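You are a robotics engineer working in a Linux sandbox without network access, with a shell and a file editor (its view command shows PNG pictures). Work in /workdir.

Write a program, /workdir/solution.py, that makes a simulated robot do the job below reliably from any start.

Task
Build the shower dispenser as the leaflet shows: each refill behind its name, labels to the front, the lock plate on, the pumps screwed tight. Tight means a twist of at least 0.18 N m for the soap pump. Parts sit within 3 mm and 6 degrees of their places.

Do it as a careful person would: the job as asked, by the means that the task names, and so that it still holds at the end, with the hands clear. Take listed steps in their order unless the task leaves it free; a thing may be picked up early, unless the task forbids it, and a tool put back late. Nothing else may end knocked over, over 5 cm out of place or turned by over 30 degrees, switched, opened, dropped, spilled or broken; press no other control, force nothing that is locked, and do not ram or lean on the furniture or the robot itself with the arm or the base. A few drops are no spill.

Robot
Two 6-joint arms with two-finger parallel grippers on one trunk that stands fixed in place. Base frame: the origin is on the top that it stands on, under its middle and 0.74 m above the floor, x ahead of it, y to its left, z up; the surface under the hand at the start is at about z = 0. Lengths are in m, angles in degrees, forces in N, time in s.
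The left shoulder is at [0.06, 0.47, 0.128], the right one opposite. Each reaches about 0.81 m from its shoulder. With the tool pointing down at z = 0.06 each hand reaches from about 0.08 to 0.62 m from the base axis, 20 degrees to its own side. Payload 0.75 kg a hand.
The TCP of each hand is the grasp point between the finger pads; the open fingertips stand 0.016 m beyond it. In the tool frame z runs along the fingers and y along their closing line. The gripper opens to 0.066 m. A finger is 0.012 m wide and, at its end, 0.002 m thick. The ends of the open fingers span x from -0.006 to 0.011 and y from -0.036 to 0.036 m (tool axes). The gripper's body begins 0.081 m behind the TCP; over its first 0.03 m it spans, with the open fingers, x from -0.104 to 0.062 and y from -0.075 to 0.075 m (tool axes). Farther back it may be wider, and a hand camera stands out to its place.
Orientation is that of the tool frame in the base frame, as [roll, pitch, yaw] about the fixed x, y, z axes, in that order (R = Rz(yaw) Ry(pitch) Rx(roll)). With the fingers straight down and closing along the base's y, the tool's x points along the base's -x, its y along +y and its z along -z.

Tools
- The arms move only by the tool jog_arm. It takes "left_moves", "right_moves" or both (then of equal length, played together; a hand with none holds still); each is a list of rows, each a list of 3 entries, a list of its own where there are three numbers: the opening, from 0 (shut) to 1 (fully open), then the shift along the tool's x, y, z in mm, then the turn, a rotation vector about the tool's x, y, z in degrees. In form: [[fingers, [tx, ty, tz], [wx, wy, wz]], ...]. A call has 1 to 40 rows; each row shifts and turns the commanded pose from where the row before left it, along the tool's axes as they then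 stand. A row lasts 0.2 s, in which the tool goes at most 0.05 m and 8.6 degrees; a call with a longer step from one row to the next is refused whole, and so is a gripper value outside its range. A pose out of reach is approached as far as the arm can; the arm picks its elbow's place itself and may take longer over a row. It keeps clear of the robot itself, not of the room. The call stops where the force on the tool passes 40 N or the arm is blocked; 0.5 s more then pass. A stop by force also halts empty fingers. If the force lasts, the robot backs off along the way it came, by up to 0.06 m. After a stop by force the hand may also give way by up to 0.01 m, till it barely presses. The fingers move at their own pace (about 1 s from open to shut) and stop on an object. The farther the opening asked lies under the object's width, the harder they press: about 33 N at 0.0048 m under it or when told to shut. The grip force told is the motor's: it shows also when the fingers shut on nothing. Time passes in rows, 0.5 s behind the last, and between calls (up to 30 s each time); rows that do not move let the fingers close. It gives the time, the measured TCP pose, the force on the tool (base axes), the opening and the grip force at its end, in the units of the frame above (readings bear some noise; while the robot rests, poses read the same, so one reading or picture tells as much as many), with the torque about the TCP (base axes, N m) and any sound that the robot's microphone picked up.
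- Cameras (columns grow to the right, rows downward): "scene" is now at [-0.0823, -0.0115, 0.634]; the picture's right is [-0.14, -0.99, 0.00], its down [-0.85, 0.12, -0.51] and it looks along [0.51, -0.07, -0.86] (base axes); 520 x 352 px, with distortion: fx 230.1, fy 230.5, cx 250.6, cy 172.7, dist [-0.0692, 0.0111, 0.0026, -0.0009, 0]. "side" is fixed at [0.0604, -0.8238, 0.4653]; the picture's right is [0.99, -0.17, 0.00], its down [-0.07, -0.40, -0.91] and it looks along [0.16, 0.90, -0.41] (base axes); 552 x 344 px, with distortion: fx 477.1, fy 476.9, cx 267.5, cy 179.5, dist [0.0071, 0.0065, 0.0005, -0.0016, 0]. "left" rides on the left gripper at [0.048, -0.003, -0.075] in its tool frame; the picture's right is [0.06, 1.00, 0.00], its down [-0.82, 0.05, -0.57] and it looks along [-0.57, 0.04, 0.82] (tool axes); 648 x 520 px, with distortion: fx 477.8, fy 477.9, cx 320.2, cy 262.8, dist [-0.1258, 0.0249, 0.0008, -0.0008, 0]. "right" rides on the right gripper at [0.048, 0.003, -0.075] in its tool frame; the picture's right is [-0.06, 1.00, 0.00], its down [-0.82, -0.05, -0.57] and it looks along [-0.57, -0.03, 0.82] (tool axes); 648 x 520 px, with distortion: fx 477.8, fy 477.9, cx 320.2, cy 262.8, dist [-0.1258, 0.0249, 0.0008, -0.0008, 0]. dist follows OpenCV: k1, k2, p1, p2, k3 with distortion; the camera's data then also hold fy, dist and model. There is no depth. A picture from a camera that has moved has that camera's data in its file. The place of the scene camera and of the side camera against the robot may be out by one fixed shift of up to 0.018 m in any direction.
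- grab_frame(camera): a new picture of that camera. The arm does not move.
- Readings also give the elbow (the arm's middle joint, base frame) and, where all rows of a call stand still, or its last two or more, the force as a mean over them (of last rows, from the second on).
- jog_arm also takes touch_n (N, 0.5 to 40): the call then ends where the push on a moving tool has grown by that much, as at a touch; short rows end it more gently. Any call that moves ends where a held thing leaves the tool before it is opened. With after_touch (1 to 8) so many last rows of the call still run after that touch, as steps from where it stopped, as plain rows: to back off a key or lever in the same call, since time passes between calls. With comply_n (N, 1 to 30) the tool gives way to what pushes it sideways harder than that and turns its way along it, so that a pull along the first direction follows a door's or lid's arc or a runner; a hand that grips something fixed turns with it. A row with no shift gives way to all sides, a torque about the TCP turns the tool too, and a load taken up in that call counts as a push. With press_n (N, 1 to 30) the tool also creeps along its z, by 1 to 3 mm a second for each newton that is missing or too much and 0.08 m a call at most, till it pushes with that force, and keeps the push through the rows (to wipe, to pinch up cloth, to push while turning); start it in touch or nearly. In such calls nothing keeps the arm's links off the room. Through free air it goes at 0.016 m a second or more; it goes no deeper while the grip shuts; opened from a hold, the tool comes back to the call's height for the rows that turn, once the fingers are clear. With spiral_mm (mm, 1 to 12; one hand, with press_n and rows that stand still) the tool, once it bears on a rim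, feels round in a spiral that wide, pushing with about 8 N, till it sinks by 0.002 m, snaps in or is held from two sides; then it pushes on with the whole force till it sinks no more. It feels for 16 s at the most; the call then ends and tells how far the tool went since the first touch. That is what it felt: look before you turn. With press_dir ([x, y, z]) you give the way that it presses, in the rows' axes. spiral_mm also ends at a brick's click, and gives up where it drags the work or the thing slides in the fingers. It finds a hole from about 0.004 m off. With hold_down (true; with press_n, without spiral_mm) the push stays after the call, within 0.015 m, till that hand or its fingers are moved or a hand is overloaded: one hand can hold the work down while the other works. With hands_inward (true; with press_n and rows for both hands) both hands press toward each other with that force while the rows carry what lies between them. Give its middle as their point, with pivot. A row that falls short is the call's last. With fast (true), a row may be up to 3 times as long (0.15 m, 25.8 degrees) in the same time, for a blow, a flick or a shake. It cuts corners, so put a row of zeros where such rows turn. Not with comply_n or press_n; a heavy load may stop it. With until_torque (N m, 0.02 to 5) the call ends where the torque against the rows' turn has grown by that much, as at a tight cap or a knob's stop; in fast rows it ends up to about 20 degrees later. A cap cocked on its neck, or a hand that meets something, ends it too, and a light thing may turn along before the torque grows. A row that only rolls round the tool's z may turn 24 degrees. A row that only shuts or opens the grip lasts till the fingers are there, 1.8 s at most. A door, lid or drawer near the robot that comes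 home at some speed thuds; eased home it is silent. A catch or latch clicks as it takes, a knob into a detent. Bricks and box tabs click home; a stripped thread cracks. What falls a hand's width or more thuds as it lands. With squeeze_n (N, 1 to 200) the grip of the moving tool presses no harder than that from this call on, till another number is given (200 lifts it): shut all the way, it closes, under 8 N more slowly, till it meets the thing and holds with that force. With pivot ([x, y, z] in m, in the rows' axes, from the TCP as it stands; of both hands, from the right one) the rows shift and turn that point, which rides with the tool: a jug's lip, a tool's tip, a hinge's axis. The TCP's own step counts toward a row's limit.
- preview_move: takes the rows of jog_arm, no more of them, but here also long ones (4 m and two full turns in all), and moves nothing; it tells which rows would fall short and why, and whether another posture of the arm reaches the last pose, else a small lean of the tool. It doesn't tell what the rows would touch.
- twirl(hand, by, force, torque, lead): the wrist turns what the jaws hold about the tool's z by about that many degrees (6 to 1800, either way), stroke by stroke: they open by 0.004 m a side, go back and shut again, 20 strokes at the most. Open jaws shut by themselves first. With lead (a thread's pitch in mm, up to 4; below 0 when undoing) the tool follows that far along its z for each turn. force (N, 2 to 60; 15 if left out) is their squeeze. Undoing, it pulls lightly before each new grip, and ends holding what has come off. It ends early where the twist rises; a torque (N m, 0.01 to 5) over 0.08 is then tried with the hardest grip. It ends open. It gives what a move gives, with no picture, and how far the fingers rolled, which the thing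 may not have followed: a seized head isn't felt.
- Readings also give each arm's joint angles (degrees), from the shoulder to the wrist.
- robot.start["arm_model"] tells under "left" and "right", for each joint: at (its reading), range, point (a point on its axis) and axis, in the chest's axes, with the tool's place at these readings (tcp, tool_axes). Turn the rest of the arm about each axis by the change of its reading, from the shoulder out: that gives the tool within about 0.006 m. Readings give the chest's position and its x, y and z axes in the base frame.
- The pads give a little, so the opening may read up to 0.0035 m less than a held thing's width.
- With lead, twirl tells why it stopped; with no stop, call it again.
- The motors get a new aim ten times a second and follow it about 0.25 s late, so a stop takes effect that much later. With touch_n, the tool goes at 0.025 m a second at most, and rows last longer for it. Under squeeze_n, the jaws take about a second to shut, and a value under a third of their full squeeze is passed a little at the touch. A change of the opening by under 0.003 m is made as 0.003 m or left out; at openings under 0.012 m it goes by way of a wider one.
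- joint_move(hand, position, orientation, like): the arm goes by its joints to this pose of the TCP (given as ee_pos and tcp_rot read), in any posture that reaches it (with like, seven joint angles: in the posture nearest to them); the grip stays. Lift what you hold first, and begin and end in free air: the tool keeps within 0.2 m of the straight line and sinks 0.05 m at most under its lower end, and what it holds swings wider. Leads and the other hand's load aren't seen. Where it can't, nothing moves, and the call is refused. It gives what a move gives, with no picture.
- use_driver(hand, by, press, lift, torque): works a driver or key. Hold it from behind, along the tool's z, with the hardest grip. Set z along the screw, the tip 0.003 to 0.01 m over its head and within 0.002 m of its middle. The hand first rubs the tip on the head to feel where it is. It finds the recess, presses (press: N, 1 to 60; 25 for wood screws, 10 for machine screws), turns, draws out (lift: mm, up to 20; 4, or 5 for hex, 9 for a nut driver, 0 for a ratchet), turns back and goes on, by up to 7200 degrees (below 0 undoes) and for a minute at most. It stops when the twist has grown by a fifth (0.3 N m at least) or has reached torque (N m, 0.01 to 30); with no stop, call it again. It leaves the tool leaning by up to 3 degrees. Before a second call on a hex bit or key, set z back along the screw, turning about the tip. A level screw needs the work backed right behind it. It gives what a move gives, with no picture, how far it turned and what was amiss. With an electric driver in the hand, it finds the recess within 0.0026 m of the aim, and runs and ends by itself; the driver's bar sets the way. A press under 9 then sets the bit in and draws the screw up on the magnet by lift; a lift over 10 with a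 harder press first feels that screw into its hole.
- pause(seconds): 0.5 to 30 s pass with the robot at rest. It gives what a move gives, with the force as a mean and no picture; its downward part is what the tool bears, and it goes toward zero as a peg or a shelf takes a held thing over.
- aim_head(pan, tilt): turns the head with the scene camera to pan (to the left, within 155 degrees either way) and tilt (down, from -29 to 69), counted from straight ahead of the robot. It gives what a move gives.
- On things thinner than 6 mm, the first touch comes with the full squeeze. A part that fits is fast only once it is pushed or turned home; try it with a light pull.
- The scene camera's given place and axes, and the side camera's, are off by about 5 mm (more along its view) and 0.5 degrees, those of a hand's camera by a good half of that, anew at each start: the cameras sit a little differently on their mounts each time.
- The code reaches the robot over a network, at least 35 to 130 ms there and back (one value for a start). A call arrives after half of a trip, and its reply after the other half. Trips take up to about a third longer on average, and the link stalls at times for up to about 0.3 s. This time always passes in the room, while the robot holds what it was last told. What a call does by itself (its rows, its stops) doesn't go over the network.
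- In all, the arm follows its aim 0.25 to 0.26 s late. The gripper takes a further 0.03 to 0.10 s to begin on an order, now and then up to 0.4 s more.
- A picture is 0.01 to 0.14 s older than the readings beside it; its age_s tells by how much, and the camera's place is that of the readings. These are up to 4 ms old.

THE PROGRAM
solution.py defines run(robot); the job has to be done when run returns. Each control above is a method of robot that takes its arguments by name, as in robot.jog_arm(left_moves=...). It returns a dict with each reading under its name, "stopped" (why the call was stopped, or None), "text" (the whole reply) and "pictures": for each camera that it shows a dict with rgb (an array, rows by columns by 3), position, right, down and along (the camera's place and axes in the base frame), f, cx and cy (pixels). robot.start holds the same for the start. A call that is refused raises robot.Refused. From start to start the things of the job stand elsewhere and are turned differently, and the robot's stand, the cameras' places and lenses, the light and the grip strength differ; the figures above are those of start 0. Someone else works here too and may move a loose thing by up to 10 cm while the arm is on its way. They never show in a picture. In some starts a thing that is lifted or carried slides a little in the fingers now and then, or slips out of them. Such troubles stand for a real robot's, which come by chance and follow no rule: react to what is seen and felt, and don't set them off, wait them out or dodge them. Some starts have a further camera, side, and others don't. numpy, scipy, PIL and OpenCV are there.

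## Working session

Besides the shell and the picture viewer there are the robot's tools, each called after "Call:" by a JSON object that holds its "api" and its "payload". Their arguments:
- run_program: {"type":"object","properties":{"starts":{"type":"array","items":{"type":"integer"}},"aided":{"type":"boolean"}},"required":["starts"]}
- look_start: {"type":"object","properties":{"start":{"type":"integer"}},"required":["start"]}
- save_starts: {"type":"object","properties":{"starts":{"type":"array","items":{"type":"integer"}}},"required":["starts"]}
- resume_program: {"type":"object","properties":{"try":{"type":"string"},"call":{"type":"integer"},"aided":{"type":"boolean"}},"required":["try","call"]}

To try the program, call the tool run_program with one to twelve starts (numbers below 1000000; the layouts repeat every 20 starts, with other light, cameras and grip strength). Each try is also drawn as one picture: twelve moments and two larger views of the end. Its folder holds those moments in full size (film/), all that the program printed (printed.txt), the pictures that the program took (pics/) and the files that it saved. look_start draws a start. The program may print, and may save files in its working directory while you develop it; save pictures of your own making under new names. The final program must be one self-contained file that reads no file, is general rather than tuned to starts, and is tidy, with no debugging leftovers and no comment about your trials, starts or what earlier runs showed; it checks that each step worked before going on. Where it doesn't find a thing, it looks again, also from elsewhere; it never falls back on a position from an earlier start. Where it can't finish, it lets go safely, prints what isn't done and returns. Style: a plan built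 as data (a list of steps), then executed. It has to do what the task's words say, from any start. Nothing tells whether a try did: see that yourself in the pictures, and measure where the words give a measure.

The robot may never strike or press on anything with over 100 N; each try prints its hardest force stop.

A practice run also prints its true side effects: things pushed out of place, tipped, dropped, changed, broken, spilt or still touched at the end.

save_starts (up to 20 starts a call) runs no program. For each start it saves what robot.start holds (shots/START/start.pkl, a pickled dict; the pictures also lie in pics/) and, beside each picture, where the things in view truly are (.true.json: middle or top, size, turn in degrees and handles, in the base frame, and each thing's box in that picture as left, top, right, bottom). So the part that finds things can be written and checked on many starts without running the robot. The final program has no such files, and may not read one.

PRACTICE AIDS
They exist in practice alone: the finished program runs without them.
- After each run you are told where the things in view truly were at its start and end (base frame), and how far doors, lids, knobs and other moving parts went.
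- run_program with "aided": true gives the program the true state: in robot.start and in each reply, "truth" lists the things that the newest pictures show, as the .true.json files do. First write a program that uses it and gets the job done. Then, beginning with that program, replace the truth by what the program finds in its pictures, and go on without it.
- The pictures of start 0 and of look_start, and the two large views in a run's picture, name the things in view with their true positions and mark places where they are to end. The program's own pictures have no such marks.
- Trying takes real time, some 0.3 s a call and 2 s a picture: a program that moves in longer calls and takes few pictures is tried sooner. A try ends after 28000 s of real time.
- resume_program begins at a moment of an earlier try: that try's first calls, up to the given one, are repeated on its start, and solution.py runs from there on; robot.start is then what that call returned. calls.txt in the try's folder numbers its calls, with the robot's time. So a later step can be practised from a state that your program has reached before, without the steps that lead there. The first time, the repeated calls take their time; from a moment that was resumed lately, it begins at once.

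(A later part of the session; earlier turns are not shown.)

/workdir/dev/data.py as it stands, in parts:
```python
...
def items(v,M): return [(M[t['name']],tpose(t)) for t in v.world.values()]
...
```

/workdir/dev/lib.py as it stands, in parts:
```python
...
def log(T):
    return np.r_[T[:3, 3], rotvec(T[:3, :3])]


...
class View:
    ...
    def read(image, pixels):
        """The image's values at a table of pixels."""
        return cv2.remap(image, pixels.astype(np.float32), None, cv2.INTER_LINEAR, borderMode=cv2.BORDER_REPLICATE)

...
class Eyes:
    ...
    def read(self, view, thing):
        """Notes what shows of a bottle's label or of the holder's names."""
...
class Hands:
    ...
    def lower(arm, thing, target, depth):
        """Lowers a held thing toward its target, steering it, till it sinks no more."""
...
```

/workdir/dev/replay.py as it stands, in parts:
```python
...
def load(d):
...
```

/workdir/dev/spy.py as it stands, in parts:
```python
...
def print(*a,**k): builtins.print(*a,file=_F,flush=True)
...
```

```bash
cd /workdir; export OMP_NUM_THREADS=1; cat > tmp/l12.py <<'E'
exec(open('/workdir/dev/replay.py').read())
run,x,y,a,b=sys.argv[1],*map(float,sys.argv[2:6])
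L=pickle.load(open(f'/workdir/runs/{run}/log.pkl','rb'))
prev=None
for i,(n,k,o) in enumerate([x[:3] for x in L]):
    if not a<=i<=b: continue
    for t in o.get('truth',[]) if isinstance(o,dict) else []:
        if t['name']=='soap pump' and abs(t['centre'][0]-x)<0.02 and abs(t['centre'][1]-y)<0.02:
            cur=(t['centre'],t['yaw'],t['tilt'])
            if cur!=prev: 
                side='left' if 'left_moves' in k else 'right'
                print(i,n,side,cur,{a:b for a,b in t.items() if a not in('name','centre','yaw','tilt','size','box','boxes')}, o.get(side+'_ee_pos'),o.get(side+'_ft_force'),o.get(side+'_ft_torque'),[l for l in o['text'].split('\n') if 'sound' in l.lower() or 'heard' in l.lower()])
            prev=cur
E
python tmp/l12.py 038_start335 0.295 0.043 392 560 | cut -c1-250; sed -n '/^#509 t=/,$p' runs/038_start335/spy.txt | cut -c1-200;  echo; python tmp/l12.py 038_start338 0.321 -0.028 395 570 | cut -c1-250; sed -n '/STEP see that the pumps/,$p' runs/038_start338/spy.txt | cut -c1-200
```

```text
392 grab_frame right ([0.295, 0.047, 0.104], 114.0, 0) {'foot_top_z': [0.046, 0.162]} None None None []
399 jog_arm left ([0.295, 0.046, 0.104], 114.0, 0) {'foot_top_z': [0.046, 0.162]} [0.2851, 0.0397, 0.149] [2.0, -1.9, 5.8] [-0.09, -0.01, -0.06] []
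400 jog_arm left ([0.295, 0.046, 0.104], 112.0, 0) {'foot_top_z': [0.046, 0.162]} [0.2851, 0.0396, 0.149] [2.0, -3.4, 6.0] [-0.13, -0.06, 0.1] []
401 jog_arm left ([0.295, 0.046, 0.104], 110.0, 0) {'foot_top_z': [0.046, 0.162]} [0.2852, 0.0395, 0.1489] [3.5, -4.8, 8.8] [-0.01, 0.01, 0.14] []
402 jog_arm left ([0.296, 0.046, 0.104], 108.0, 0) {'foot_top_z': [0.046, 0.162]} [0.2852, 0.0395, 0.1489] [0.4, -0.4, 6.0] [-0.09, -0.06, 0.12] []
403 jog_arm left ([0.296, 0.046, 0.104], 105.0, 0) {'foot_top_z': [0.046, 0.162]} [0.2852, 0.0394, 0.1489] [0.5, 0.4, 5.1] [-0.08, -0.05, 0.11] []
404 jog_arm left ([0.296, 0.045, 0.104], 102.0, 0) {'foot_top_z': [0.046, 0.162]} [0.2853, 0.0393, 0.1488] [2.6, -3.5, 7.0] [-0.01, 0.0, 0.11] []
405 jog_arm left ([0.296, 0.045, 0.104], 100.0, 0) {'foot_top_z': [0.046, 0.162]} [0.2853, 0.0392, 0.1488] [2.3, -4.7, 7.4] [0.04, 0.09, 0.09] []
406 jog_arm left ([0.296, 0.045, 0.104], 97.0, 0) {'foot_top_z': [0.046, 0.162]} [0.2854, 0.0392, 0.1488] [-1.2, 0.8, 0.9] [-0.04, 0.02, 0.05] []
407 jog_arm left ([0.296, 0.044, 0.104], 95.0, 0) {'foot_top_z': [0.046, 0.162]} [0.2853, 0.039, 0.1488] [-3.6, 6.1, -1.8] [-0.13, -0.09, 0.11] []
408 jog_arm left ([0.296, 0.044, 0.104], 93.0, 0) {'foot_top_z': [0.046, 0.162]} [0.2854, 0.0389, 0.1488] [-2.9, 6.4, -1.7] [-0.15, -0.09, 0.14] []
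409 jog_arm left ([0.296, 0.044, 0.104], 90.0, 0) {'foot_top_z': [0.046, 0.162]} [0.2854, 0.0388, 0.1488] [-3.1, 6.7, -1.8] [-0.27, -0.12, 0.22] []
410 jog_arm left ([0.296, 0.044, 0.104], 88.0, 0) {'foot_top_z': [0.046, 0.162]} [0.2854, 0.0386, 0.1488] [-1.9, 2.8, -0.3] [0.12, -0.04, 0.38] []
411 jog_arm left ([0.296, 0.044, 0.104], 87.0, 0) {'foot_top_z': [0.046, 0.162]} [0.2853, 0.0385, 0.1488] [-2.6, 4.6, -1.8] [-0.08, -0.09, 0.48] []
446 jog_arm right ([0.295, 0.042, 0.104], 69.0, 0) {'foot_top_z': [0.046, 0.162]} [0.285, -0.0427, 0.1452] [-0.2, 0.2, 8.3] [0.0, 0.14, 0.11] []
448 jog_arm right ([0.295, 0.042, 0.104], 70.0, 0) {'foot_top_z': [0.046, 0.162]} [0.2841, -0.0415, 0.1448] [1.8, 1.3, 2.1] [-0.06, 0.08, 0.16] []
449 jog_arm right ([0.295, 0.041, 0.104], 70.0, 0) {'foot_top_z': [0.046, 0.162]} [0.2843, -0.0424, 0.1436] [0.9, -0.3, 0.9] [0.0, 0.12, 0.04] []
474 jog_arm right ([0.295, 0.042, 0.104], 70.0, 0) {'foot_top_z': [0.046, 0.162]} [0.2862, -0.0376, 0.1443] [4.0, 9.2, 3.3] [-0.03, -0.11, 0.1] []
476 jog_arm right ([0.295, 0.041, 0.104], 70.0, 0) {'foot_top_z': [0.046, 0.162]} [0.288, -0.0389, 0.1436] [0.3, -0.6, -0.1] [-0.01, -0.09, -0.01] []
503 jog_arm right ([0.295, 0.042, 0.104], 70.0, 0) {'foot_top_z': [0.046, 0.162]} [0.2856, -0.037, 0.142] [1.6, 3.0, -4.7] [0.04, 0.09, 0.15] []
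530 jog_arm left ([0.295, 0.041, 0.104], 70.0, 0) {'foot_top_z': [0.046, 0.162]} [0.2878, 0.0367, 0.1491] [-1.1, -0.1, 1.2] [0.16, 0.0, 0.52] []
541 jog_arm left ([0.295, 0.042, 0.104], 70.0, 0) {'foot_top_z': [0.046, 0.162]} [0.2848, 0.0377, 0.1474] [5.2, -7.1, 0.2] [-0.28, 0.11, -0.06] []
543 jog_arm left ([0.295, 0.042, 0.104], 69.0, 0) {'foot_top_z': [0.046, 0.162]} [0.2852, 0.0375, 0.1474] [3.5, -8.4, 0.1] [0.17, -0.01, 0.79] []
548 jog_arm left ([0.295, 0.041, 0.104], 70.0, 0) {'foot_top_z': [0.046, 0.162]} [0.2853, 0.0377, 0.1475] [-0.6, 2.1, -0.5] [0.06, 0.06, 0.08] []
#509 t=900 cpu=169 STEP see that the pumps have stayed tight
#512   see *pump 0.82{-5.8 0.7 2.1 0.9 t1/0} lock  0.84 holde 0.92 pump 0.87 condi 0.87 pump 0.90 shamp 0.89
#512   REVIEW sham -0.1 sd 0.6 True
#514   see *pump 0.91{-6.8 0.1 1.4 0.2 t0/0} pump 0.69 lock  0.88
#514   REVIEW body -0.3 sd 0.7 True
#516   see *pump 0.87{-5.6 -0.4 1.7 -0.2 t0/0} lock  0.74 pump 0.92 pump 0.74 holde 0.93 body  0.79 condi 0.89
#516   REVIEW cond 17.4 sd 0.5 False
#520   see *pump 0.80{-5.7 -0.4 1.7 0.1 t0/0} pump 0.88 pump 0.82 lock  0.92 shamp 0.86 body  0.72
#533   see *pump 0.82{-5.9 0.7 1.8 -0.3 t1/0} pump 0.87 lock  0.94 pump 0.81
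#533   stroke ['left'] now 745 guess 755 z 33.4 tight False [0.44, 0.53, 0.59, 0.62, 0.52]
#535   see *pump 0.83{-5.8 0.5 1.7 -0.3 t1/0} pump 0.90 pump 0.87 lock  0.90 body  0.76 shamp 0.93
#550   see *pump 0.84{-6.1 0.6 1.8 -0.3 t1/0} pump 0.87 lock  0.95 pump 0.88
#550   stroke ['left'] now 745 guess 745 z 33.3 tight True [0.67, 0.77, 0.63, 0.65, 0.54, 0.42]
#553   see pump 0.86 pump 0.89 *pump 0.86{-6.5 0.5 1.6 0.1 t0/0} lock  0.89 pump  0.70 holde 0.82 condi 0.87 shamp 0.87
#553   REVIEW sham -0.5 sd 0.6 True
#555   see *pump 0.82{-7.3 -0.1 1.5 0.2 t0/0} pump 0.80 lock  0.87 pump 0.84 holde 0.68 shamp 0.85 condi 0.72
#555   REVIEW body -0.3 sd 0.5 True
#557   see holde 0.75 *pump 0.83{-6.1 0.3 2.0 -0.4 t1/0} lock  0.92 pump 0.83 pump 0.82 shamp 0.87 body  0.88 pump  0.94
#557   REVIEW cond -0.0 sd 0.5 True
#557 t=969 cpu=181 STEP clear the hands
The body wash pump is screwed on by 729 degrees, with 0.39 N m.
The conditioner pump is screwed on by 745 degrees, with 0.68 N m.
The shampoo pump is screwed on by 728 degrees, with 0.41 N m.
The dispenser is built.
END calls 559 cpu 181

395 jog_arm right ([0.324, -0.033, 0.104], -39.0, 0) {'foot_top_z': [0.046, 0.162]} [0.329, -0.0346, 0.192] [8.6, 13.5, 4.4] [-0.01, -0.05, -0.08] []
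399 jog_arm right ([0.323, -0.033, 0.104], -39.0, 0) {'foot_top_z': [0.046, 0.162]} [0.3287, -0.0316, 0.1491] [0.5, 0.8, 0.6] [0.23, -0.03, -0.04] []
400 jog_arm right ([0.323, -0.033, 0.104], -41.0, 0) {'foot_top_z': [0.046, 0.162]} [0.3288, -0.0317, 0.1491] [3.8, 3.4, 0.0] [-0.04, -0.08, 0.13] []
401 jog_arm right ([0.323, -0.032, 0.104], -44.0, 0) {'foot_top_z': [0.046, 0.162]} [0.3289, -0.0317, 0.149] [5.8, 5.3, -0.5] [-0.09, 0.04, 0.15] []
402 jog_arm right ([0.323, -0.032, 0.104], -47.0, 0) {'foot_top_z': [0.046, 0.162]} [0.329, -0.0318, 0.149] [6.2, 7.2, 0.1] [-0.16, 0.06, 0.16] []
403 jog_arm right ([0.323, -0.032, 0.104], -49.0, 0) {'foot_top_z': [0.046, 0.162]} [0.3291, -0.0318, 0.149] [6.4, 7.8, -0.2] [-0.16, 0.01, 0.16] []
404 jog_arm right ([0.322, -0.032, 0.104], -51.0, 0) {'foot_top_z': [0.046, 0.162]} [0.3292, -0.0319, 0.1489] [-2.2, -4.1, 0.4] [0.16, -0.13, 0.13] []
405 jog_arm right ([0.322, -0.032, 0.104], -53.0, 0) {'foot_top_z': [0.046, 0.162]} [0.3293, -0.0318, 0.1488] [1.6, -0.4, -0.1] [0.1, -0.02, 0.13] []
406 jog_arm right ([0.322, -0.031, 0.104], -56.0, 0) {'foot_top_z': [0.046, 0.162]} [0.3293, -0.0319, 0.1488] [-2.9, -6.2, 0.5] [0.13, -0.14, 0.12] []
407 jog_arm right ([0.322, -0.031, 0.104], -59.0, 0) {'foot_top_z': [0.046, 0.162]} [0.3294, -0.0321, 0.1488] [-4.4, -7.2, 0.4] [0.16, -0.18, 0.12] []
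408 jog_arm right ([0.322, -0.031, 0.104], -61.0, 0) {'foot_top_z': [0.046, 0.162]} [0.3294, -0.0322, 0.1488] [-0.8, -3.7, 0.2] [0.15, -0.14, 0.13] []
409 jog_arm right ([0.321, -0.031, 0.104], -64.0, 0) {'foot_top_z': [0.046, 0.162]} [0.3294, -0.0323, 0.1488] [-4.5, -9.6, 0.1] [0.25, -0.07, 0.15] []
410 jog_arm right ([0.321, -0.03, 0.104], -66.0, 0) {'foot_top_z': [0.046, 0.162]} [0.3295, -0.0323, 0.1488] [1.5, -0.9, -0.2] [0.23, 0.03, 0.29] []
411 jog_arm right ([0.321, -0.03, 0.104], -67.0, 0) {'foot_top_z': [0.046, 0.162]} [0.3295, -0.0324, 0.1486] [-5.4, -10.1, -0.7] [0.18, -0.07, 0.42] []
412 jog_arm right ([0.321, -0.03, 0.104], -68.0, 0) {'foot_top_z': [0.046, 0.162]} [0.3294, -0.0327, 0.1486] [-4.1, -7.9, 0.1] [0.15, -0.08, 0.5] []
464 jog_arm right ([0.321, -0.028, 0.104], -85.0, 0) {'foot_top_z': [0.046, 0.162]} [0.358, -0.1083, 0.1489] [7.5, 6.8, 1.1] [-0.15, -0.03, 0.15] []
#516 t=854 cpu=155 STEP see that the pumps have stayed tight
#521   see holde 0.81 *pump 0.79{4.1 0.1 1.3 -1.2 t1/0} lock  0.85 pump 0.63
#521   REVIEW sham 0.5 sd 0.7 True
#523   see holde 0.56 *pump 0.81{3.5 -0.0 0.2 -0.4 t1/0} lock  0.89 pump  0.67 pump 0.43
#523   REVIEW body -0.6 sd 0.5 True
#525   see holde 0.77 *pump 0.82{3.5 -0.4 0.8 -1.0 t0/0} lock  0.89 pump 0.87 pump 0.86 condi 0.88
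#525   REVIEW cond 17.2 sd 0.6 False
#528   see *pump 0.78{3.4 -0.3 0.9 -0.7 t0/0} pump 0.81 pump 0.83 lock  0.83
#542   see *pump 0.78{3.4 0.2 1.2 -0.6 t0/0} pump 0.85 pump 0.85 lock  0.87
#542   stroke ['right'] now 745 guess 757 z 33.1 tight False [0.63, 0.76, 0.68, 0.6, 0.57]
#546   see *pump 0.75{3.6 0.1 0.9 -0.7 t0/0} pump 0.88 pump 0.83 lock  0.94
#559   see *pump 0.75{3.5 -0.2 0.8 -0.7 t1/0} pump 0.90 lock  0.93 pump 0.92
#559   stroke ['right'] now 745 guess 745 z 32.8 tight True [0.56, 0.6, 0.61, 0.62, 0.62, 0.5]
#562   see *pump 0.81{3.6 0.3 1.2 -1.3 t0/0} pump 0.78 lock  0.89 pump 0.89 holde 0.74 shamp 0.88
#562   REVIEW sham 0.5 sd 0.7 True
#564   see holde 0.57 lock  0.81 *pump 0.81{3.4 -0.9 0.4 -1.2 t0/0} pump 0.90 pump 0.91 pump  0.79
#564   REVIEW body 0.1 sd 0.7 True
#566   see holde 0.58 *pump 0.81{4.0 -0.7 0.8 -1.1 t0/0} pump 0.87 lock  0.88 pump 0.77 condi 0.70 pump  0.82
#566   REVIEW cond 0.3 sd 0.6 True
#566 t=930 cpu=167 STEP clear the hands
The shampoo pump is screwed on by 729 degrees, with 0.37 N m.
The conditioner pump is screwed on by 745 degrees, with 0.49 N m.
The body wash pump is screwed on by 728 degrees, with 0.37 N m.
The dispenser is built.
END calls 568 cpu 167
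```

```bash
cd /workdir; export OMP_NUM_THREADS=1; cat > tmp/l13.py <<'E'
exec(open('/workdir/dev/replay.py').read())
run,a,b=sys.argv[1],*map(float,sys.argv[2:4])
L=pickle.load(open(f'/workdir/runs/{run}/log.pkl','rb'))
for i,(n,k,o) in enumerate([x[:3] for x in L]):
    if not a<=i<=b or n!='jog_arm': continue
    side='left' if 'left_moves' in k else 'right'
    print(i,side[0],len(k[side+'_moves']),'g%.2f'%k[side+'_moves'][0][0],o[side+'_ee_pos'],o[side+'_tcp_rot'],o[side+'_ft_force'],o[side+'_ft_torque'][2],[(t['centre'],t['yaw'],t['tilt']) for t in o['truth'] if t['name']=='soap pump' and t['centre'][2]>0.09], [ (t['centre'],t['yaw']) for t in o['truth'] if 'holder' in t['name']])
    if len(sys.argv)>4 and i==int(sys.argv[4]): print(o['text'][:1500])
E
python tmp/l13.py 038_start335 441 450 446| cut -c1-300;  python tmp/l13.py 038_start338 459 466 464| cut -c1-300
```

```text
441 r 5 g0.00 [0.2858, -0.0447, 0.1766] [178.1, -50.0, 82.9] [1.5, 0.4, 3.6] 0.04 [([0.3, 0.123, 0.104], 87.0, 0), ([0.296, 0.044, 0.104], 87.0, 0), ([0.294, -0.036, 0.142], 95.0, 0)] [([0.289, 0.044, 0.07], 87.0)]
442 r 5 g0.00 [0.2846, -0.0443, 0.1623] [178.1, -50.0, 82.9] [1.2, 0.8, 4.2] 0.05 [([0.3, 0.123, 0.104], 87.0, 0), ([0.296, 0.044, 0.104], 87.0, 0), ([0.293, -0.036, 0.127], 95.0, 0)] [([0.289, 0.044, 0.07], 87.0)]
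443 r 4 g0.00 [0.2841, -0.0448, 0.1554] [178.0, -50.0, 83.1] [-0.1, 0.8, 3.5] 0.09 [([0.3, 0.123, 0.104], 87.0, 0), ([0.296, 0.044, 0.104], 87.0, 0), ([0.292, -0.036, 0.12], 95.0, 0)] [([0.289, 0.044, 0.07], 87.0)]
444 r 3 g0.00 [0.2845, -0.044, 0.1485] [178.1, -50.0, 83.0] [0.2, 0.1, 2.7] 0.09 [([0.3, 0.123, 0.104], 87.0, 0), ([0.296, 0.044, 0.104], 87.0, 0), ([0.292, -0.036, 0.113], 95.0, 0)] [([0.289, 0.044, 0.07], 87.0)]
445 r 4 g0.00 [0.2849, -0.0431, 0.1453] [178.0, -50.4, 83.2] [-2.1, -2.9, 6.2] 0.1 [([0.3, 0.123, 0.104], 87.0, 0), ([0.296, 0.044, 0.104], 87.0, 0), ([0.292, -0.035, 0.11], 95.0, 0)] [([0.289, 0.044, 0.07], 87.0)]
446 r 4 g0.00 [0.285, -0.0427, 0.1452] [177.7, -51.0, 83.3] [-0.2, 0.2, 8.3] 0.11 [([0.3, 0.123, 0.104], 87.0, 0), ([0.295, 0.042, 0.104], 69.0, 0), ([0.293, -0.035, 0.11], 95.0, 0)] [([0.289, 0.044, 0.07], 87.0)]
time_s: 781.0
left_ee_pos: [0.3369, 0.383, 0.2812]
left_tcp_rot: [-176.4, 1.9, 165.9]
left_ft_force: [-0.3, 0.6, -0.7]
left_ft_torque: [-0.03, -0.04, -0.01]
left_opening: 0.0485
left_finger_force: 0.1
left_joint angles: [15.0, -13.7, 0.0, 94.7, 3.6, 97.0, 1.3]
left_elbow: [0.047, 0.473, 0.434]
right_ee_pos: [0.285, -0.0427, 0.1452]
right_tcp_rot: [177.7, -51.0, 83.3]
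right_ft_force: [-0.2, 0.2, 8.3]
right_ft_torque: [0.0, 0.14, 0.11]
right_opening: 0.0295
right_finger_force: 33.3
right_joint angles: [54.0, 4.0, 0.0, 116.6, 61.6, 23.2, 101.3]
right_elbow: [0.1071, -0.4052, 0.4231]
right joints allow a turn about the tool's z of: [70.0, -270.0]
chest position: [0.0, 0.0001, 0.1279]
chest axes: [[1.0, 0.0, 0.0001], [0.0, 1.0, 0.0], [-0.0001, 0.0, 1.0]]
head pan, tilt: [0.0, 62.1]
448 r 5 g0.00 [0.2841, -0.0415, 0.1448] [177.5, -52.2, 76.4] [1.8, 1.3, 2.1] 0.16 [([0.3, 0.124, 0.104], 87.0, 0), ([0.295, 0.042, 0.104], 70.0, 0), ([0.293, -0.035, 0.11], 88.0, 1)] [([0.289, 0.044, 0.07], 87.0)]
449 r 2 g0.74 [0.2843, -0.0424, 0.1436] [177.8, -52.0, 75.8] [0.9, -0.3, 0.9] 0.04 [([0.3, 0.123, 0.104], 87.0, 0), ([0.295, 0.041, 0.104], 70.0, 0), ([0.292, -0.036, 0.11], 88.0, 0)] [([0.289, 0.044, 0.07], 87.0)]
450 r 6 g0.74 [0.2731, -0.0783, 0.1763] [178.0, -52.2, 75.6] [3.7, 5.6, -1.9] -0.03 [([0.3, 0.123, 0.104], 87.0, 0), ([0.295, 0.041, 0.104], 70.0, 0), ([0.292, -0.036, 0.11], 88.0, 0)] [([0.289, 0.044, 0.07], 87.0)]
460 r 6 g0.74 [0.3564, -0.1082, 0.1507] [-176.4, 2.9, 30.5] [0.3, 0.7, 3.3] -0.08 [([0.321, -0.03, 0.104], -68.0, 0), ([0.351, -0.101, 0.11], -90.0, 0), ([0.291, 0.044, 0.104], -68.0, 0)] [([0.328, -0.028, 0.07], -68.0)]
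461 r 2 g0.74 [0.3559, -0.1096, 0.1489] [-176.6, 3.2, 30.5] [7.6, 7.8, 1.4] -0.06 [([0.321, -0.03, 0.104], -68.0, 0), ([0.351, -0.101, 0.11], -90.0, 0), ([0.291, 0.044, 0.104], -68.0, 0)] [([0.328, -0.028, 0.07], -68.0)]
462 r 2 g0.74 [0.3544, -0.1075, 0.15] [-176.7, 2.8, 30.9] [0.8, -0.1, -3.1] 0.06 [([0.321, -0.03, 0.104], -68.0, 0), ([0.351, -0.101, 0.11], -90.0, 0), ([0.291, 0.044, 0.104], -68.0, 0)] [([0.328, -0.028, 0.07], -68.0)]
463 r 2 g0.00 [0.3549, -0.1074, 0.1511] [-176.7, 2.8, 30.9] [2.4, 1.7, 0.4] 0.06 [([0.321, -0.03, 0.104], -68.0, 0), ([0.351, -0.101, 0.11], -89.0, 0), ([0.291, 0.044, 0.104], -68.0, 0)] [([0.328, -0.028, 0.07], -68.0)]
464 r 40 g0.00 [0.358, -0.1083, 0.1489] [-176.2, -2.9, 105.2] [7.5, 6.8, 1.1] 0.15 [([0.321, -0.028, 0.104], -85.0, 0), ([0.357, -0.108, 0.108], -15.0, 0), ([0.291, 0.044, 0.104], -68.0, 0)] [([0.328, -0.028, 0.07], -68.0)]
time_s: 771.3
left_ee_pos: [0.3224, 0.3929, 0.2785]
left_tcp_rot: [-179.9, -1.4, 164.8]
left_ft_force: [0.2, -0.7, -0.1]
left_ft_torque: [0.02, 0.01, 0.03]
left_opening: 0.0485
left_finger_force: 0.0
left_joint angles: [16.2, -14.6, 0.0, 96.0, 0.1, 100.1, 1.0]
left_elbow: [0.0431, 0.4749, 0.4331]
right_ee_pos: [0.358, -0.1083, 0.1489]
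right_tcp_rot: [-176.2, -2.9, 105.2]
right_ft_force: [7.5, 6.8, 1.1]
right_ft_torque: [-0.15, -0.03, 0.15]
right_opening: 0.0298
right_finger_force: 33.1
right_joint angles: [48.6, 23.8, 0.0, 72.1, 4.5, 85.7, 122.9]
right_elbow: [0.1761, -0.3379, 0.3789]
right joints allow a turn about the tool's z of: [50.0, -290.0]
chest position: [-0.0001, -0.0, 0.1279]
chest axes: [[1.0, 0.0, 0.0], [0.0, 1.0, 0.0], [0.0, 0.0, 1.0]]
head pan, tilt: [-0.1, 62.0]
465 r 6 g0.00 [0.3563, -0.1082, 0.1484] [-175.7, -0.1, 68.6] [5.7, 6.0, 0.7] 0.13 [([0.321, -0.028, 0.104], -85.0, 0), ([0.353, -0.105, 0.107], -52.0, 0), ([0.291, 0.044, 0.104], -68.0, 0)] [([0.328, -0.028, 0.07], -68.0)]
466 r 2 g0.74 [0.3555, -0.108, 0.1482] [-175.8, 0.0, 68.6] [6.5, 5.9, 1.1] 0.07 [([0.321, -0.028, 0.104], -85.0, 0), ([0.353, -0.106, 0.107], -51.0, 0), ([0.291, 0.044, 0.104], -68.0, 0)] [([0.328, -0.028, 0.07], -68.0)]
```

```bash
cd /workdir; export OMP_NUM_THREADS=1; grep -H "REVIEW" runs/*/spy.txt | grep False | cut -c1-120; echo; grep -H "REVIEW" runs/*/spy.txt | wc -l; ls runs | cut -d_ -f1 | uniq -c | tr '\n' ' '
```

```text
runs/027_start12/spy.txt:#514   REVIEW cond -116.0 sd 0.6 False
runs/027_start13/spy.txt:#659   REVIEW sham -22.2 sd 0.5 False
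runs/027_start16/spy.txt:#520   REVIEW body -10.8 sd 0.7 False
runs/027_start4/spy.txt:#681   REVIEW cond -66.8 sd 0.5 False
runs/027_start8/spy.txt:#581   REVIEW sham -39.3 sd 0.6 False
runs/030_start163/spy.txt:#566   REVIEW sham 15.4 sd 0.7 False
runs/030_start164/spy.txt:#672   REVIEW cond 18.1 sd 0.6 False
runs/031_start178/spy.txt:#548   REVIEW sham 19.1 sd 0.6 False
runs/032_start203/spy.txt:#557   REVIEW sham -35.4 sd 0.6 False
runs/032_start205/spy.txt:#554   REVIEW cond -35.1 sd 0.7 False
runs/035_start257/spy.txt:#547   REVIEW cond -37.1 sd 0.5 False
runs/037_start317/spy.txt:#507   REVIEW cond 18.1 sd 0.6 False
runs/038_start335/spy.txt:#516   REVIEW cond 17.4 sd 0.5 False
runs/038_start338/spy.txt:#525   REVIEW cond 17.2 sd 0.6 False

389
      1 002       1 003       1 004       3 005       1 006       2 007       1 008       1 009       1 010       1 011       1 012      10 013       1 014       1 015      10 016      10 017       2 018       4 019       6 020       6 021       6 022       6 023       8 024       1 025       1 026       6 027      10 028       8 029      12 030      12 031      12 032      12 033      12 034      12 035      12 036      12 037      12 038 
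```

```bash
cd /workdir; for f in $(grep -l "REVIEW.*False" runs/*/spy.txt); do echo "$f: $(grep 'REVIEW.*False' $f | head -1 | cut -c8-32) :: $(grep 'tight True' $f | sed 's/.*now \([0-9]*\) .*/\1/' | tr '\n' ' ')"; done; echo; cat runs/03[0-8]*/spy.txt | grep 'tight True' | sed 's/.*now \([0-9-]*\) .*/\1/' | sort -n | uniq -c | awk '{printf "%s:%s ", $2,$1}'
```

```text
runs/027_start12/spy.txt: REVIEW cond -116.0 sd 0.6 :: 728 727 728 727 
runs/027_start13/spy.txt: REVIEW sham -22.2 sd 0.5  :: 730 728 745 742 
runs/027_start16/spy.txt: REVIEW body -10.8 sd 0.7  :: 728 727 729 725 
runs/027_start4/spy.txt: REVIEW cond -66.8 sd 0.5  :: 744 743 728 741 
runs/027_start8/spy.txt: REVIEW sham -39.3 sd 0.6  :: 729 728 744 727 
runs/030_start163/spy.txt: REVIEW sham 15.4 sd 0.7 F :: 728 728 728 743 
runs/030_start164/spy.txt: REVIEW cond 18.1 sd 0.6 F :: 778 729 727 746 
runs/031_start178/spy.txt: REVIEW sham 19.1 sd 0.6 F :: 728 745 728 747 
runs/032_start203/spy.txt: REVIEW sham -35.4 sd 0.6  :: 728 730 726 728 
runs/032_start205/spy.txt: REVIEW cond -35.1 sd 0.7  :: 729 727 726 729 
runs/035_start257/spy.txt: REVIEW cond -37.1 sd 0.5  :: 746 728 746 728 
runs/037_start317/spy.txt: REVIEW cond 18.1 sd 0.6 F :: 727 728 729 746 
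runs/038_start335/spy.txt: REVIEW cond 17.4 sd 0.5 F :: 729 727 728 745 
runs/038_start338/spy.txt: REVIEW cond 17.2 sd 0.6 F :: 729 728 728 745 

722:1 725:2 726:10 727:45 728:127 729:36 730:8 731:3 732:1 738:1 740:1 741:2 742:1 743:10 744:7 745:12 746:13 747:3 748:1 749:1 762:1 763:1 772:1 776:1 778:1 785:1 804:1 836:1 846:1 870:1 901:1 903:1 
```

```bash
cd /workdir; sed -n '/^def holds/,$p' src/f_plan.py; grep -n -B1 -A12 "def neck\|def pump_on\|def pinned" src/e_room.py; cat dev/spy.py dev/dbg.py
```

```text
def holds(choices, thing, T, depth, turn=0):
    """Those choices (cost, arm, grasp, ...) by which a thing at the pose T can be taken or set down.

    A choice costs more if the arm can't turn the thing on from there by so many degrees.
    """
    for cost, arm, grasp, *more in choices:
        P, opening = T @ grasp, width_at(thing, grasp) + SPARE
        lean, lowest_tip = angle_between(P[:3, 2], -Z), P[2] @ FINGERTIP - abs(P[2, 1]) * opening / 2
        if lean < 65 * DEG and lowest_tip > -0.003 and joint_room(arm, [P]) > 2 * DEG:
            poses = [P, raised(P, depth + HOVER), backed(arm, P, 0.025), backed(arm, P)]
            room = joint_room(arm, poses)
            gap = clearance(arm, poses, opening, ignore=(thing,)).min() if room > 2 * DEG else -1
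            if gap > -0.004:
                cost += turn and joint_room(arm, [backed(arm, T @ turned(-Z * turn * DEG) @ grasp)]) < 2 * DEG
                cost += 1.5 * sum(np.less(apart(P, goal), (0.02, 25 * DEG)).all() for goal in arm.unreached)
                yield cost + lean ** 2 + shortfall(room, 20 * DEG) + shortfall(gap, 0.008), arm, grasp, *more


def plan_move(arms, thing, places, stops=()):
    """The cost, arm, grasp and place of the best move to one of the places; None if there is none.

    With stops, the move leads to one of them from which a second move gets to one of the places;
    only such a first move may use an awkward grasp.
    """
    choices = [(cost + 0.2 * arm.parked, arm, grasp) for arm in arms for cost, grasp in grasps(thing.kind)]
    handy = [choice for choice in choices if choice[0] < AWKWARD]
    holder = next((arm for arm in arms if thing.parent is arm.tool), None)
    taken = ([(0, holder, inv(thing.local))] if holder
             else cheapest(holds(choices if stops else handy, thing, thing.pose(), thing.place.depth)))

    def moves_to(goals, among, count=None):
        found = ((cost + place.cost, *how, place) for place in goals
                 for cost, *how in holds(among, thing, place.pose(), place.depth, place.turn))
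        return cheapest(itertools.islice(found, count))

    def passable(arm, grasp, place, source=None):
        start = source.hover() if source else raised(thing.pose(), 0 if holder else thing.place.depth + HOVER)
        return route(arm, start @ grasp, place.hover() @ grasp, width_at(thing, grasp), (thing, inv(grasp)))

    @functools.cache
    def leads_on(stop):
        return stop not in onward or any(passable(*move[1:]) for move in onward[stop][:3])

    moves, onward = [] if stops else moves_to(places, taken), {}
    if stops and taken:
        given = cheapest(move for choice in handy for move in moves_to(places, [choice], 1))
        for stop in stops[:400]:
            if places:
                onward[stop] = moves_to([stop], given, 6)
            for then in onward.get(stop, [(0,)])[:1]:
                moves += [(move[0] + then[0], *move[1:]) for move in moves_to([stop], taken, 8)[:2]]
            if len(moves) >= 30:
                break
    first, again = itertools.tee(move for move in cheapest(moves, 25) if passable(*move[1:]))
    return next((move for move in first if leads_on(move[3])), None) or next(again, None)


def upright_at(pump):
    """The frame that stands upright under a pump's collar and is turned as the pump is."""
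    return pose(apply(pump.pose(), COLLAR * Z) - COLLAR * Z) @ turned(Z * heading(pump.pose()))


def plan_stroke(arms, pump, wanted, slip=0):
    """The arm, the grasp and the degrees of the best clockwise stroke; the fingers may slip by so much."""
    T, count, strokes = upright_at(pump), int(360 / STROKE_STEP), []
    for arm, tilt in itertools.product(arms, range(-40, 41, 10)):
        ring = [grasp_at(COLLAR * Z, -i * STROKE_STEP, tilt) for i in range(count)]
        rooms = np.array([joint_room(arm, [T @ grasp, backed(arm, T @ grasp)]) for grasp in ring])
        fine, gaps = rooms > 3 * DEG, np.zeros(count)
        if not fine.any():
            continue
        poses = [P for grasp in itertools.compress(ring, fine) for P in (T @ grasp, backed(arm, T @ grasp, 0.025))]
        gaps[fine] = clearance(arm, poses, WIDTH["pump"] + SPARE, ignore=(pump,)).reshape(-1, 2).min(1)
        fine &= gaps > 0.002
        clear = np.array([clears_spout(grasp) for grasp in ring])
        for first in np.flatnonzero(fine):
            if np.roll(clear, -first)[:int(slip / STROKE_STEP) + 1].all():
                steps = min(np.roll(fine, -first).argmin(), int(np.ceil(wanted / STROKE_STEP)) + 1)
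                turn = min((steps - 1) * STROKE_STEP, wanted)
                strain = (shortfall(np.roll(rooms, -first)[:steps].min(), 15 * DEG)
                          + shortfall(np.roll(gaps, -first)[:steps].min(), 0.008))
                aside = abs(np.cos(first * STROKE_STEP * DEG + slip * DEG / 2))
                strokes.append((1.5 * abs(tilt) + 30 * (arm.parked + strain + aside) - turn, arm, ring[first], turn))
    return next((stroke[1:] for stroke in cheapest(strokes) if stroke[3] >= min(wanted, 30)), None)


def vantages(arm, point, facing, rng, distances=(0.19, 0.28)):
    """Poses of the tool, after their costs, whose camera looks at a point, from the side it faces if given."""
    for _ in range(500):
        lean = rot(X * rng.normal(0, 15 * DEG)) @ rot(Y * rng.uniform(-45 * DEG, 20 * DEG))
        R = rot(Z * rng.uniform(-np.pi, np.pi)) @ DOWN[:3, :3] @ lean
        sight = R @ rot(-Y * rng.uniform(17, 28 if facing is None else 40) * DEG) @ Z
        if facing is None or dot(sight, facing) < -0.5:
            T = pose(point - rng.uniform(*distances) * sight - R @ arm.camera.local[:3, 3], R)
            angles = arm.joints.angles_for(T)
            if room_in_joints(angles) > 6 * DEG:
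                way = abs(angles - arm.joints.angles).max() / np.pi + arm.parked
                yield way + (angle_between(R[:, 2], -Z) / (60 * DEG)) ** 2 + rng.uniform(0, 0.5), arm, T


119-
120:    def neck(self, bottle, turn, cost=0):
121-        """The place of a loose pump on a bottle, its spout turned that far from the front."""
122-        turn += self.front - heading(bottle.local)
123-        local = pose(LOOSE_PUMP * Z) @ turned(Z * turn)
124-        return Place(bottle, local, spread(1, 1, 3, 1.5, 1.5, 5), 0.081, cost, FIRST_TURN)
125-
126-    def stand_holes(self, pump):
127-        """The free holes of the stand, each with several ways for the spout to point."""
128-        taken = [other.local[1, 3] for other in self.pumps if other is not pump and other.parent is self.stand]
129-        return [Place(self.stand, pose((0, y * MM, 0.012)) @ turned(Z * turn * DEG), spread(2, 2, 1, 2, 2, 12), 0.062)
130-                for y in STAND_HOLES if all(abs(y * MM - other) > 0.03 for other in taken)
131-                for turn in range(0, 360, 30)]
132-
133:    def pump_on(self, bottle):
134-        return next((pump for pump in self.pumps if pump.parent is bottle), None)
135-
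136:    def pinned(self, thing):
137-        """Whether a part that was put on later keeps a thing in the holder."""
138-        over = {"bottle": self.plate.parent is self.holder, "plate": any(map(self.pump_on, self.bottles))}
139-        return thing.parent is self.holder and over[thing.kind]
140-
141-    def sockets(self, thing):
142-        """The places on other things in which a thing may be found."""
143-        places = []
144-        if thing.kind == "pump" and self.stand.place:
145-            places += self.stand_holes(thing)
146-        if self.front is not None and self.holder.place:
147-            if thing.kind == "pump":
148-                places += [self.neck(bottle, turn * DEG) for bottle in self.bottles for turn in range(0, 360, 20)
import builtins
_F=open('spy.txt','w')
def print(*a,**k): builtins.print(*a,file=_F,flush=True)
NAMES={'holder':'dispenser holder','plate':'lock plate','pump':'soap pump','stand':'pump stand'}
def _err(th):
    n=NAMES.get(th.kind,th.name+' refill'); ts=[t for t in (_R.truth or []) if t['name']==n]
    if not ts: return ''
    c=apply(th.pose(),OFF[n]); t=min(ts,key=lambda t:np.linalg.norm(c-t['centre'])); per=90 if th.kind=='bottle' else 360 if th.kind=='pump' else 180
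    return '{%.1f %.1f %.1f %.1f t%.0f/%d}'%(*((c-t['centre'])/MM),(heading(th.pose())/DEG-t['yaw']+per/2)%per-per/2,angle_between(th.pose()[:3,2],Z)/DEG,t['tilt'])
def _n(): return '#%d'%(len(_R.log)-1)
def spy(cls,name,after=None,before=None):
    f=getattr(cls,name); static=isinstance(cls.__dict__[name],staticmethod)
    def g(*a,**k):
        if before: before(*a,**k)
        o=f(*a,**k)
        if after: after(o,*a,**k)
        return o
    setattr(cls,name,staticmethod(g) if static else g)
def _track(o,s,view,doubted=()):
    print(_n(),'  see',' '.join('%s%s %.2f%s'%('*'*(t in doubted),t.name[:5],v,_err(t) if t in doubted else '') for t,v in o.items()))
    cv2.imwrite('v%03d.jpg'%(len(_R.log)-1),draw(view,s.room,1))
spy(Eyes,'track',_track)
spy(Eyes,'detect',lambda o,s,v,t,c=False:print(_n(),'  detect',t.name+'+'*c,'%.2f'%o[0],o[1] and (o[1].parent and o[1].parent.name,apply(v.camera.pose()@o[2]['pose'],t.shape.centre())/MM,'askew'*(o[1].sigma is ASKEW),round(angle_between((v.camera.pose()@o[2]['pose'])[:3,2],Z)/DEG))))
spy(Hands,'shed',None,lambda s,a,t:print(_n(),'SHED',t.name))
spy(Job,'take',lambda o,s,st:o or print('FAILED',st.name),lambda s,st:print(_n(),'t=%.0f cpu=%.0f'%(max(o.get('time_s',0) for _,_,o in _R.log[-9:]),time.process_time()),'STEP',st.name))
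spy(Job,'assembly_plan',None,lambda s:print(' signs',s.eyes.signs,'ink',{b.name:{f:np.round(v,2).tolist() for f,v in i.items()} for b,i in s.room.ink.items()},'offsets',[a.joints.offsets/DEG for a in s.arms]))
spy(Hands,'pick',lambda o,s,a,t,g:print(_n(),'  picked',a.opening,'in hand',md(log(g@t.local))),lambda s,a,t,g:print(_n(),' pick',t.name,a.side,'tilt %.0f'%(angle_between(g[:3,2],-Z)/DEG)))
spy(Hands,'set_down',lambda o,s,a,t,p:print(_n(),'  set',md(log(inv(p.pose())@t.pose()))),lambda s,a,t,p:print(_n(),' set_down',t.name,'on',p.parent and p.parent.name,p.pose()[:3,3]/MM))
spy(Hands,'lower',lambda o,a,t,T,d:print(_n(),'  lowered',md(log(inv(T)@t.pose())),a.reply[a.side+'_ft_force']),lambda a,t,T,d:print(_n(),'  lower from',md(log(inv(T)@t.pose()))))
_lk=Eyes.look
def _look(s,arm,*sub):
    th=arm.load(); a=th and th.local
    o=_lk(s,arm,*sub)
    if th and (np.linalg.norm(apply(inv(th.local),PAD)-apply(inv(a),PAD))>.0025 or apart(a,th.local)[1]>4*DEG): print(_n(),'SLID',th.name,(apply(inv(th.local),PAD)-apply(inv(a),PAD))/MM,'%.0f'%(apart(a,th.local)[1]/DEG))
    return o
Eyes.look=_look
spy(Eyes,'peek',None,lambda s,a,b:print(_n(),'  peek'))
spy(World,'vagueness',lambda o,*a:print(_n(),'  vague %.2f'%(o/MM)))
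spy(Hands,'twist',lambda o,a:_TW.append(round(float(o),2)))
_TW=[]
def _screw(o,s,b):
    print(_n(),'  stroke',[a.side for a in s.arms if not a.parked],'now %.0f'%s.screwed(b),'guess %.0f'%s.threads[b].turn,'z %.1f'%(s.room.pump_on(b).local[2,3]/MM),'tight',s.threads[b].tight,_TW); _TW.clear()
spy(Hands,'screw',_screw)
spy(Hands,'start_thread',lambda o,s,a,p,pl:print(_n(),'  started %.0f'%s.threads[pl.parent].turn))
spy(Hands,'review',lambda o,s,b:print(_n(),'  REVIEW',b.name[:4],'%.1f sd %.1f'%(s.screwed(b)-s.threads[b].end,s.room.doubt(s.room.pump_on(b),b)[5,5]**.5/DEG),s.threads[b].tight))
_run=run
def run(robot):
    global _R
    _R=Logged(robot)
    try: _run(_R)
    except Exception: traceback.print_exc(file=_F); builtins.print('CRASH')
    finally:
        _R.save(False); print('END calls',len(_R.log),'cpu %.0f'%time.process_time()); _F.close(); builtins.print(*open('spy.txt').read().split('\n')[-3:])
import pickle,time,traceback
np.set_printoptions(precision=2,suppress=True,linewidth=200)
OFF={'dispenser holder':(0,0,.07),'shampoo refill':(0,0,.06),'conditioner refill':(0,0,.06),'body wash refill':(0,0,.06),'lock plate':(0,0,.003),'soap pump':(0,-.0065,.058),'pump stand':(0,0,.037)}
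def tpose(t):
    R=rot(Z*DEG*t['yaw']); return pose(np.array(t['centre'])-R@OFF[t['name']],R)
def md(d): return np.r_[d[:3]/MM,d[3:]/DEG]
class Logged:
    def __init__(s,robot): s.r=robot; s.start=robot.start; s.Refused=robot.Refused; s.log=[('start',{},robot.start)]; s.truth=robot.start.get('truth')
    def __getattr__(s,name):
        def f(**k):
            o=getattr(s.r,name)(**k); s.log.append((name,k,o))
            if name=='grab_frame' and 'truth' in o: s.truth=o['truth']
            if o.get('stopped'): print('  #',len(s.log)-1,name,'STOP',o['stopped'])
            for l in o.get('text','').split('\n'):
                if 'sound' in l.lower() or 'heard' in l.lower(): print('  #',len(s.log)-1,l)
            return o
        return f
    def save(s,pics=True):
        for n,k,o in s.log:
            for p in o.get('pictures',{}).values(): p['rgb']=np.asarray(p['rgb'],np.uint8) if pics and 'rgb' in p else None
        pickle.dump(s.log,open('log.pkl','wb'))
def draw(view,world,scale=1.5):
    im=(255*view.light[...,::-1]**(.6/2.2)).astype(np.uint8)
    im=cv2.resize(im,None,fx=scale,fy=scale,interpolation=cv2.INTER_CUBIC)
    for t in world.things():
        if not len(t.shape.table): continue
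        e=view.outline(t.shape,world.relation(t,view.camera)[0],world.screens(view,t))
        for u in e['pixels']: cv2.circle(im,tuple(np.round(((u+.5)*scale-.5)*8).astype(int)),8,(0,0,255),-1,cv2.LINE_AA,3)
    return im
```

```bash
cd /workdir; cat runs/*/spy.txt | grep "REVIEW" | awk '{printf "%.0f\n",$4}' | sort -n | uniq -c | awk '{printf "%s:%s ", $2,$1}'; echo; grep -n "STROKE_STEP\|FIRST_TURN\|LOOSE_PUMP" src/*.py | cut -c1-150; sed -n '/^def grasp_at/,/^def joint_room/p' src/f_plan.py
```

```text
-116:1 -67:1 -39:1 -37:1 -35:2 -22:1 -11:1 -5:1 -3:2 -2:1 -1:66 -0:167 0:124 1:11 2:3 15:1 17:2 18:2 19:1 
src/e_room.py:9:LOOSE_PUMP = 0.038
src/e_room.py:10:FIRST_TURN = 30
src/e_room.py:123:        local = pose(LOOSE_PUMP * Z) @ turned(Z * turn)
src/e_room.py:124:        return Place(bottle, local, spread(1, 1, 3, 1.5, 1.5, 5), 0.081, cost, FIRST_TURN)
src/f_plan.py:22:STROKE_STEP = 7.5
src/f_plan.py:231:    T, count, strokes = upright_at(pump), int(360 / STROKE_STEP), []
src/f_plan.py:233:        ring = [grasp_at(COLLAR * Z, -i * STROKE_STEP, tilt) for i in range(count)]
src/f_plan.py:243:            if np.roll(clear, -first)[:int(slip / STROKE_STEP) + 1].all():
src/f_plan.py:244:                steps = min(np.roll(fine, -first).argmin(), int(np.ceil(wanted / STROKE_STEP)) + 1)
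src/f_plan.py:245:                turn = min((steps - 1) * STROKE_STEP, wanted)
src/f_plan.py:248:                aside = abs(np.cos(first * STROKE_STEP * DEG + slip * DEG / 2))
src/i_hands.py:260:            if before < FIRST_TURN / 2:
src/i_hands.py:263:            arm.go([T for _, T in self.helix(start, turn, STROKE_STEP)], free=False, until_torque=0.3)
src/i_hands.py:268:        local = pose((LOOSE_PUMP - sunk) * Z) @ turned(Z * (heading(pump.local) - followed * DEG))
def grasp_at(point, azimuth, tilt, pad=PAD):
    """The tool's pose that has the pads on a point, turned about z and tilted about the closing line."""
    return pose(point) @ turned(Z * azimuth * DEG) @ DOWN @ turned(Y * tilt * DEG) @ pose(-pad)


def clears_spout(grasp):
    fingers = np.vstack([finger_balls(WIDTH["pump"] + more) for more in (0, SPARE / 2, SPARE)])
    return (SPOUT.distance(apply(grasp, fingers[:, :3])) - fingers[:, 3]).min() > 0.005


def width_at(thing, grasp):
    """How wide a thing is where it is gripped; a plate's bridge lies between two of its holes."""
    height = grasp[2, :3] @ PAD + grasp[2, 3]
    part = {"bottle": height > 0.1 and "neck", "plate": abs(grasp[0, 1]) > 0.7 and "bridge",
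            "pump": height < 0.072 and "tube"}[thing.kind]
    return WIDTH[part or thing.kind]


@functools.cache
def grasps(kind):
    """The tool's possible poses in a thing's frame, each after its cost; some tilts hide a pump's tube."""
    choices = [(cost + 0.5 * (kind == "pump" and tilt < -20), grasp_at((x, 0, z), azimuth, tilt, pad))
               for cost, (x, z), pad, azimuths, most in GRIPS[kind]
               for azimuth in azimuths for tilt in range(-most, most + 1, 10)
               if cost < AWKWARD or kind == "plate" or abs(tilt) > 30]
    return [(cost, grasp) for cost, grasp in choices if kind != "pump" or clears_spout(grasp)]


def shortfall(value, ample):
    return max(1 - value / ample, 0) ** 2


def holds(choices, thing, T, depth, turn=0):
    """Those choices (cost, arm, grasp, ...) by which a thing at the pose T can be taken or set down.

    A choice costs more if the arm can't turn the thing on from there by so many degrees.
    """
    for cost, arm, grasp, *more in choices:
        P, opening = T @ grasp, width_at(thing, grasp) + SPARE
        lean, lowest_tip = angle_between(P[:3, 2], -Z), P[2] @ FINGERTIP - abs(P[2, 1]) * opening / 2
        if lean < 65 * DEG and lowest_tip > -0.003 and joint_room(arm, [P]) > 2 * DEG:
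            poses = [P, raised(P, depth + HOVER), backed(arm, P, 0.025), backed(arm, P)]
            room = joint_room(arm, poses)
            gap = clearance(arm, poses, opening, ignore=(thing,)).min() if room > 2 * DEG else -1
            if gap > -0.004:
                cost += turn and joint_room(arm, [backed(arm, T @ turned(-Z * turn * DEG) @ grasp)]) < 2 * DEG
                cost += 1.5 * sum(np.less(apart(P, goal), (0.02, 25 * DEG)).all() for goal in arm.unreached)
                yield cost + lean ** 2 + shortfall(room, 20 * DEG) + shortfall(gap, 0.008), arm, grasp, *more


def plan_move(arms, thing, places, stops=()):
    """The cost, arm, grasp and place of the best move to one of the places; None if there is none.

    With stops, the move leads to one of them from which a second move gets to one of the places;
    only such a first move may use an awkward grasp.
    """
    choices = [(cost + 0.2 * arm.parked, arm, grasp) for arm in arms for cost, grasp in grasps(thing.kind)]
    handy = [choice for choice in choices if choice[0] < AWKWARD]
    holder = next((arm for arm in arms if thing.parent is arm.tool), None)
    taken = ([(0, holder, inv(thing.local))] if holder
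             else cheapest(holds(choices if stops else handy, thing, thing.pose(), thing.place.depth)))

    def moves_to(goals, among, count=None):
        found = ((cost + place.cost, *how, place) for place in goals
                 for cost, *how in holds(among, thing, place.pose(), place.depth, place.turn))
        return cheapest(itertools.islice(found, count))

    def passable(arm, grasp, place, source=None):
        start = source.hover() if source else raised(thing.pose(), 0 if holder else thing.place.depth + HOVER)
        return route(arm, start @ grasp, place.hover() @ grasp, width_at(thing, grasp), (thing, inv(grasp)))

    @functools.cache
    def leads_on(stop):
        return stop not in onward or any(passable(*move[1:]) for move in onward[stop][:3])

    moves, onward = [] if stops else moves_to(places, taken), {}
    if stops and taken:
        given = cheapest(move for choice in handy for move in moves_to(places, [choice], 1))
        for stop in stops[:400]:
            if places:
                onward[stop] = moves_to([stop], given, 6)
            for then in onward.get(stop, [(0,)])[:1]:
                moves += [(move[0] + then[0], *move[1:]) for move in moves_to([stop], taken, 8)[:2]]
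            if len(moves) >= 30:
                break
    first, again = itertools.tee(move for move in cheapest(moves, 25) if passable(*move[1:]))
    return next((move for move in first if leads_on(move[3])), None) or next(again, None)


def upright_at(pump):
    """The frame that stands upright under a pump's collar and is turned as the pump is."""
    return pose(apply(pump.pose(), COLLAR * Z) - COLLAR * Z) @ turned(Z * heading(pump.pose()))


def plan_stroke(arms, pump, wanted, slip=0):
    """The arm, the grasp and the degrees of the best clockwise stroke; the fingers may slip by so much."""
    T, count, strokes = upright_at(pump), int(360 / STROKE_STEP), []
    for arm, tilt in itertools.product(arms, range(-40, 41, 10)):
        ring = [grasp_at(COLLAR * Z, -i * STROKE_STEP, tilt) for i in range(count)]
        rooms = np.array([joint_room(arm, [T @ grasp, backed(arm, T @ grasp)]) for grasp in ring])
        fine, gaps = rooms > 3 * DEG, np.zeros(count)
        if not fine.any():
            continue
        poses = [P for grasp in itertools.compress(ring, fine) for P in (T @ grasp, backed(arm, T @ grasp, 0.025))]
        gaps[fine] = clearance(arm, poses, WIDTH["pump"] + SPARE, ignore=(pump,)).reshape(-1, 2).min(1)
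        fine &= gaps > 0.002
        clear = np.array([clears_spout(grasp) for grasp in ring])
        for first in np.flatnonzero(fine):
            if np.roll(clear, -first)[:int(slip / STROKE_STEP) + 1].all():
                steps = min(np.roll(fine, -first).argmin(), int(np.ceil(wanted / STROKE_STEP)) + 1)
                turn = min((steps - 1) * STROKE_STEP, wanted)
                strain = (shortfall(np.roll(rooms, -first)[:steps].min(), 15 * DEG)
                          + shortfall(np.roll(gaps, -first)[:steps].min(), 0.008))
                aside = abs(np.cos(first * STROKE_STEP * DEG + slip * DEG / 2))
                strokes.append((1.5 * abs(tilt) + 30 * (arm.parked + strain + aside) - turn, arm, ring[first], turn))
    return next((stroke[1:] for stroke in cheapest(strokes) if stroke[3] >= min(wanted, 30)), None)


def vantages(arm, point, facing, rng, distances=(0.19, 0.28)):
    """Poses of the tool, after their costs, whose camera looks at a point, from the side it faces if given."""
    for _ in range(500):
        lean = rot(X * rng.normal(0, 15 * DEG)) @ rot(Y * rng.uniform(-45 * DEG, 20 * DEG))
        R = rot(Z * rng.uniform(-np.pi, np.pi)) @ DOWN[:3, :3] @ lean
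        sight = R @ rot(-Y * rng.uniform(17, 28 if facing is None else 40) * DEG) @ Z
        if facing is None or dot(sight, facing) < -0.5:
            T = pose(point - rng.uniform(*distances) * sight - R @ arm.camera.local[:3, 3], R)
            angles = arm.joints.angles_for(T)
            if room_in_joints(angles) > 6 * DEG:
                way = abs(angles - arm.joints.angles).max() / np.pi + arm.parked
                yield way + (angle_between(R[:, 2], -Z) / (60 * DEG)) ** 2 + rng.uniform(0, 0.5), arm, T
```

```bash
cd /workdir; grep -H "REVIEW" runs/*/spy.txt | awk '($4<-1.7 && $4>-8) || ($4>1.5 && $4<8)' | cut -c1-100
```

```text
runs/027_start16/spy.txt:#549   REVIEW sham -5.0 sd 0.6 True
runs/028_start151/spy.txt:#588   REVIEW body 1.6 sd 0.6 True
runs/028_start158/spy.txt:#529   REVIEW cond -3.1 sd 0.6 True
runs/031_start178/spy.txt:#583   REVIEW cond -2.1 sd 0.6 True
runs/033_start218/spy.txt:#511   REVIEW cond -3.0 sd 0.7 True
runs/037_start314/spy.txt:#710   REVIEW body 1.6 sd 0.6 True
```

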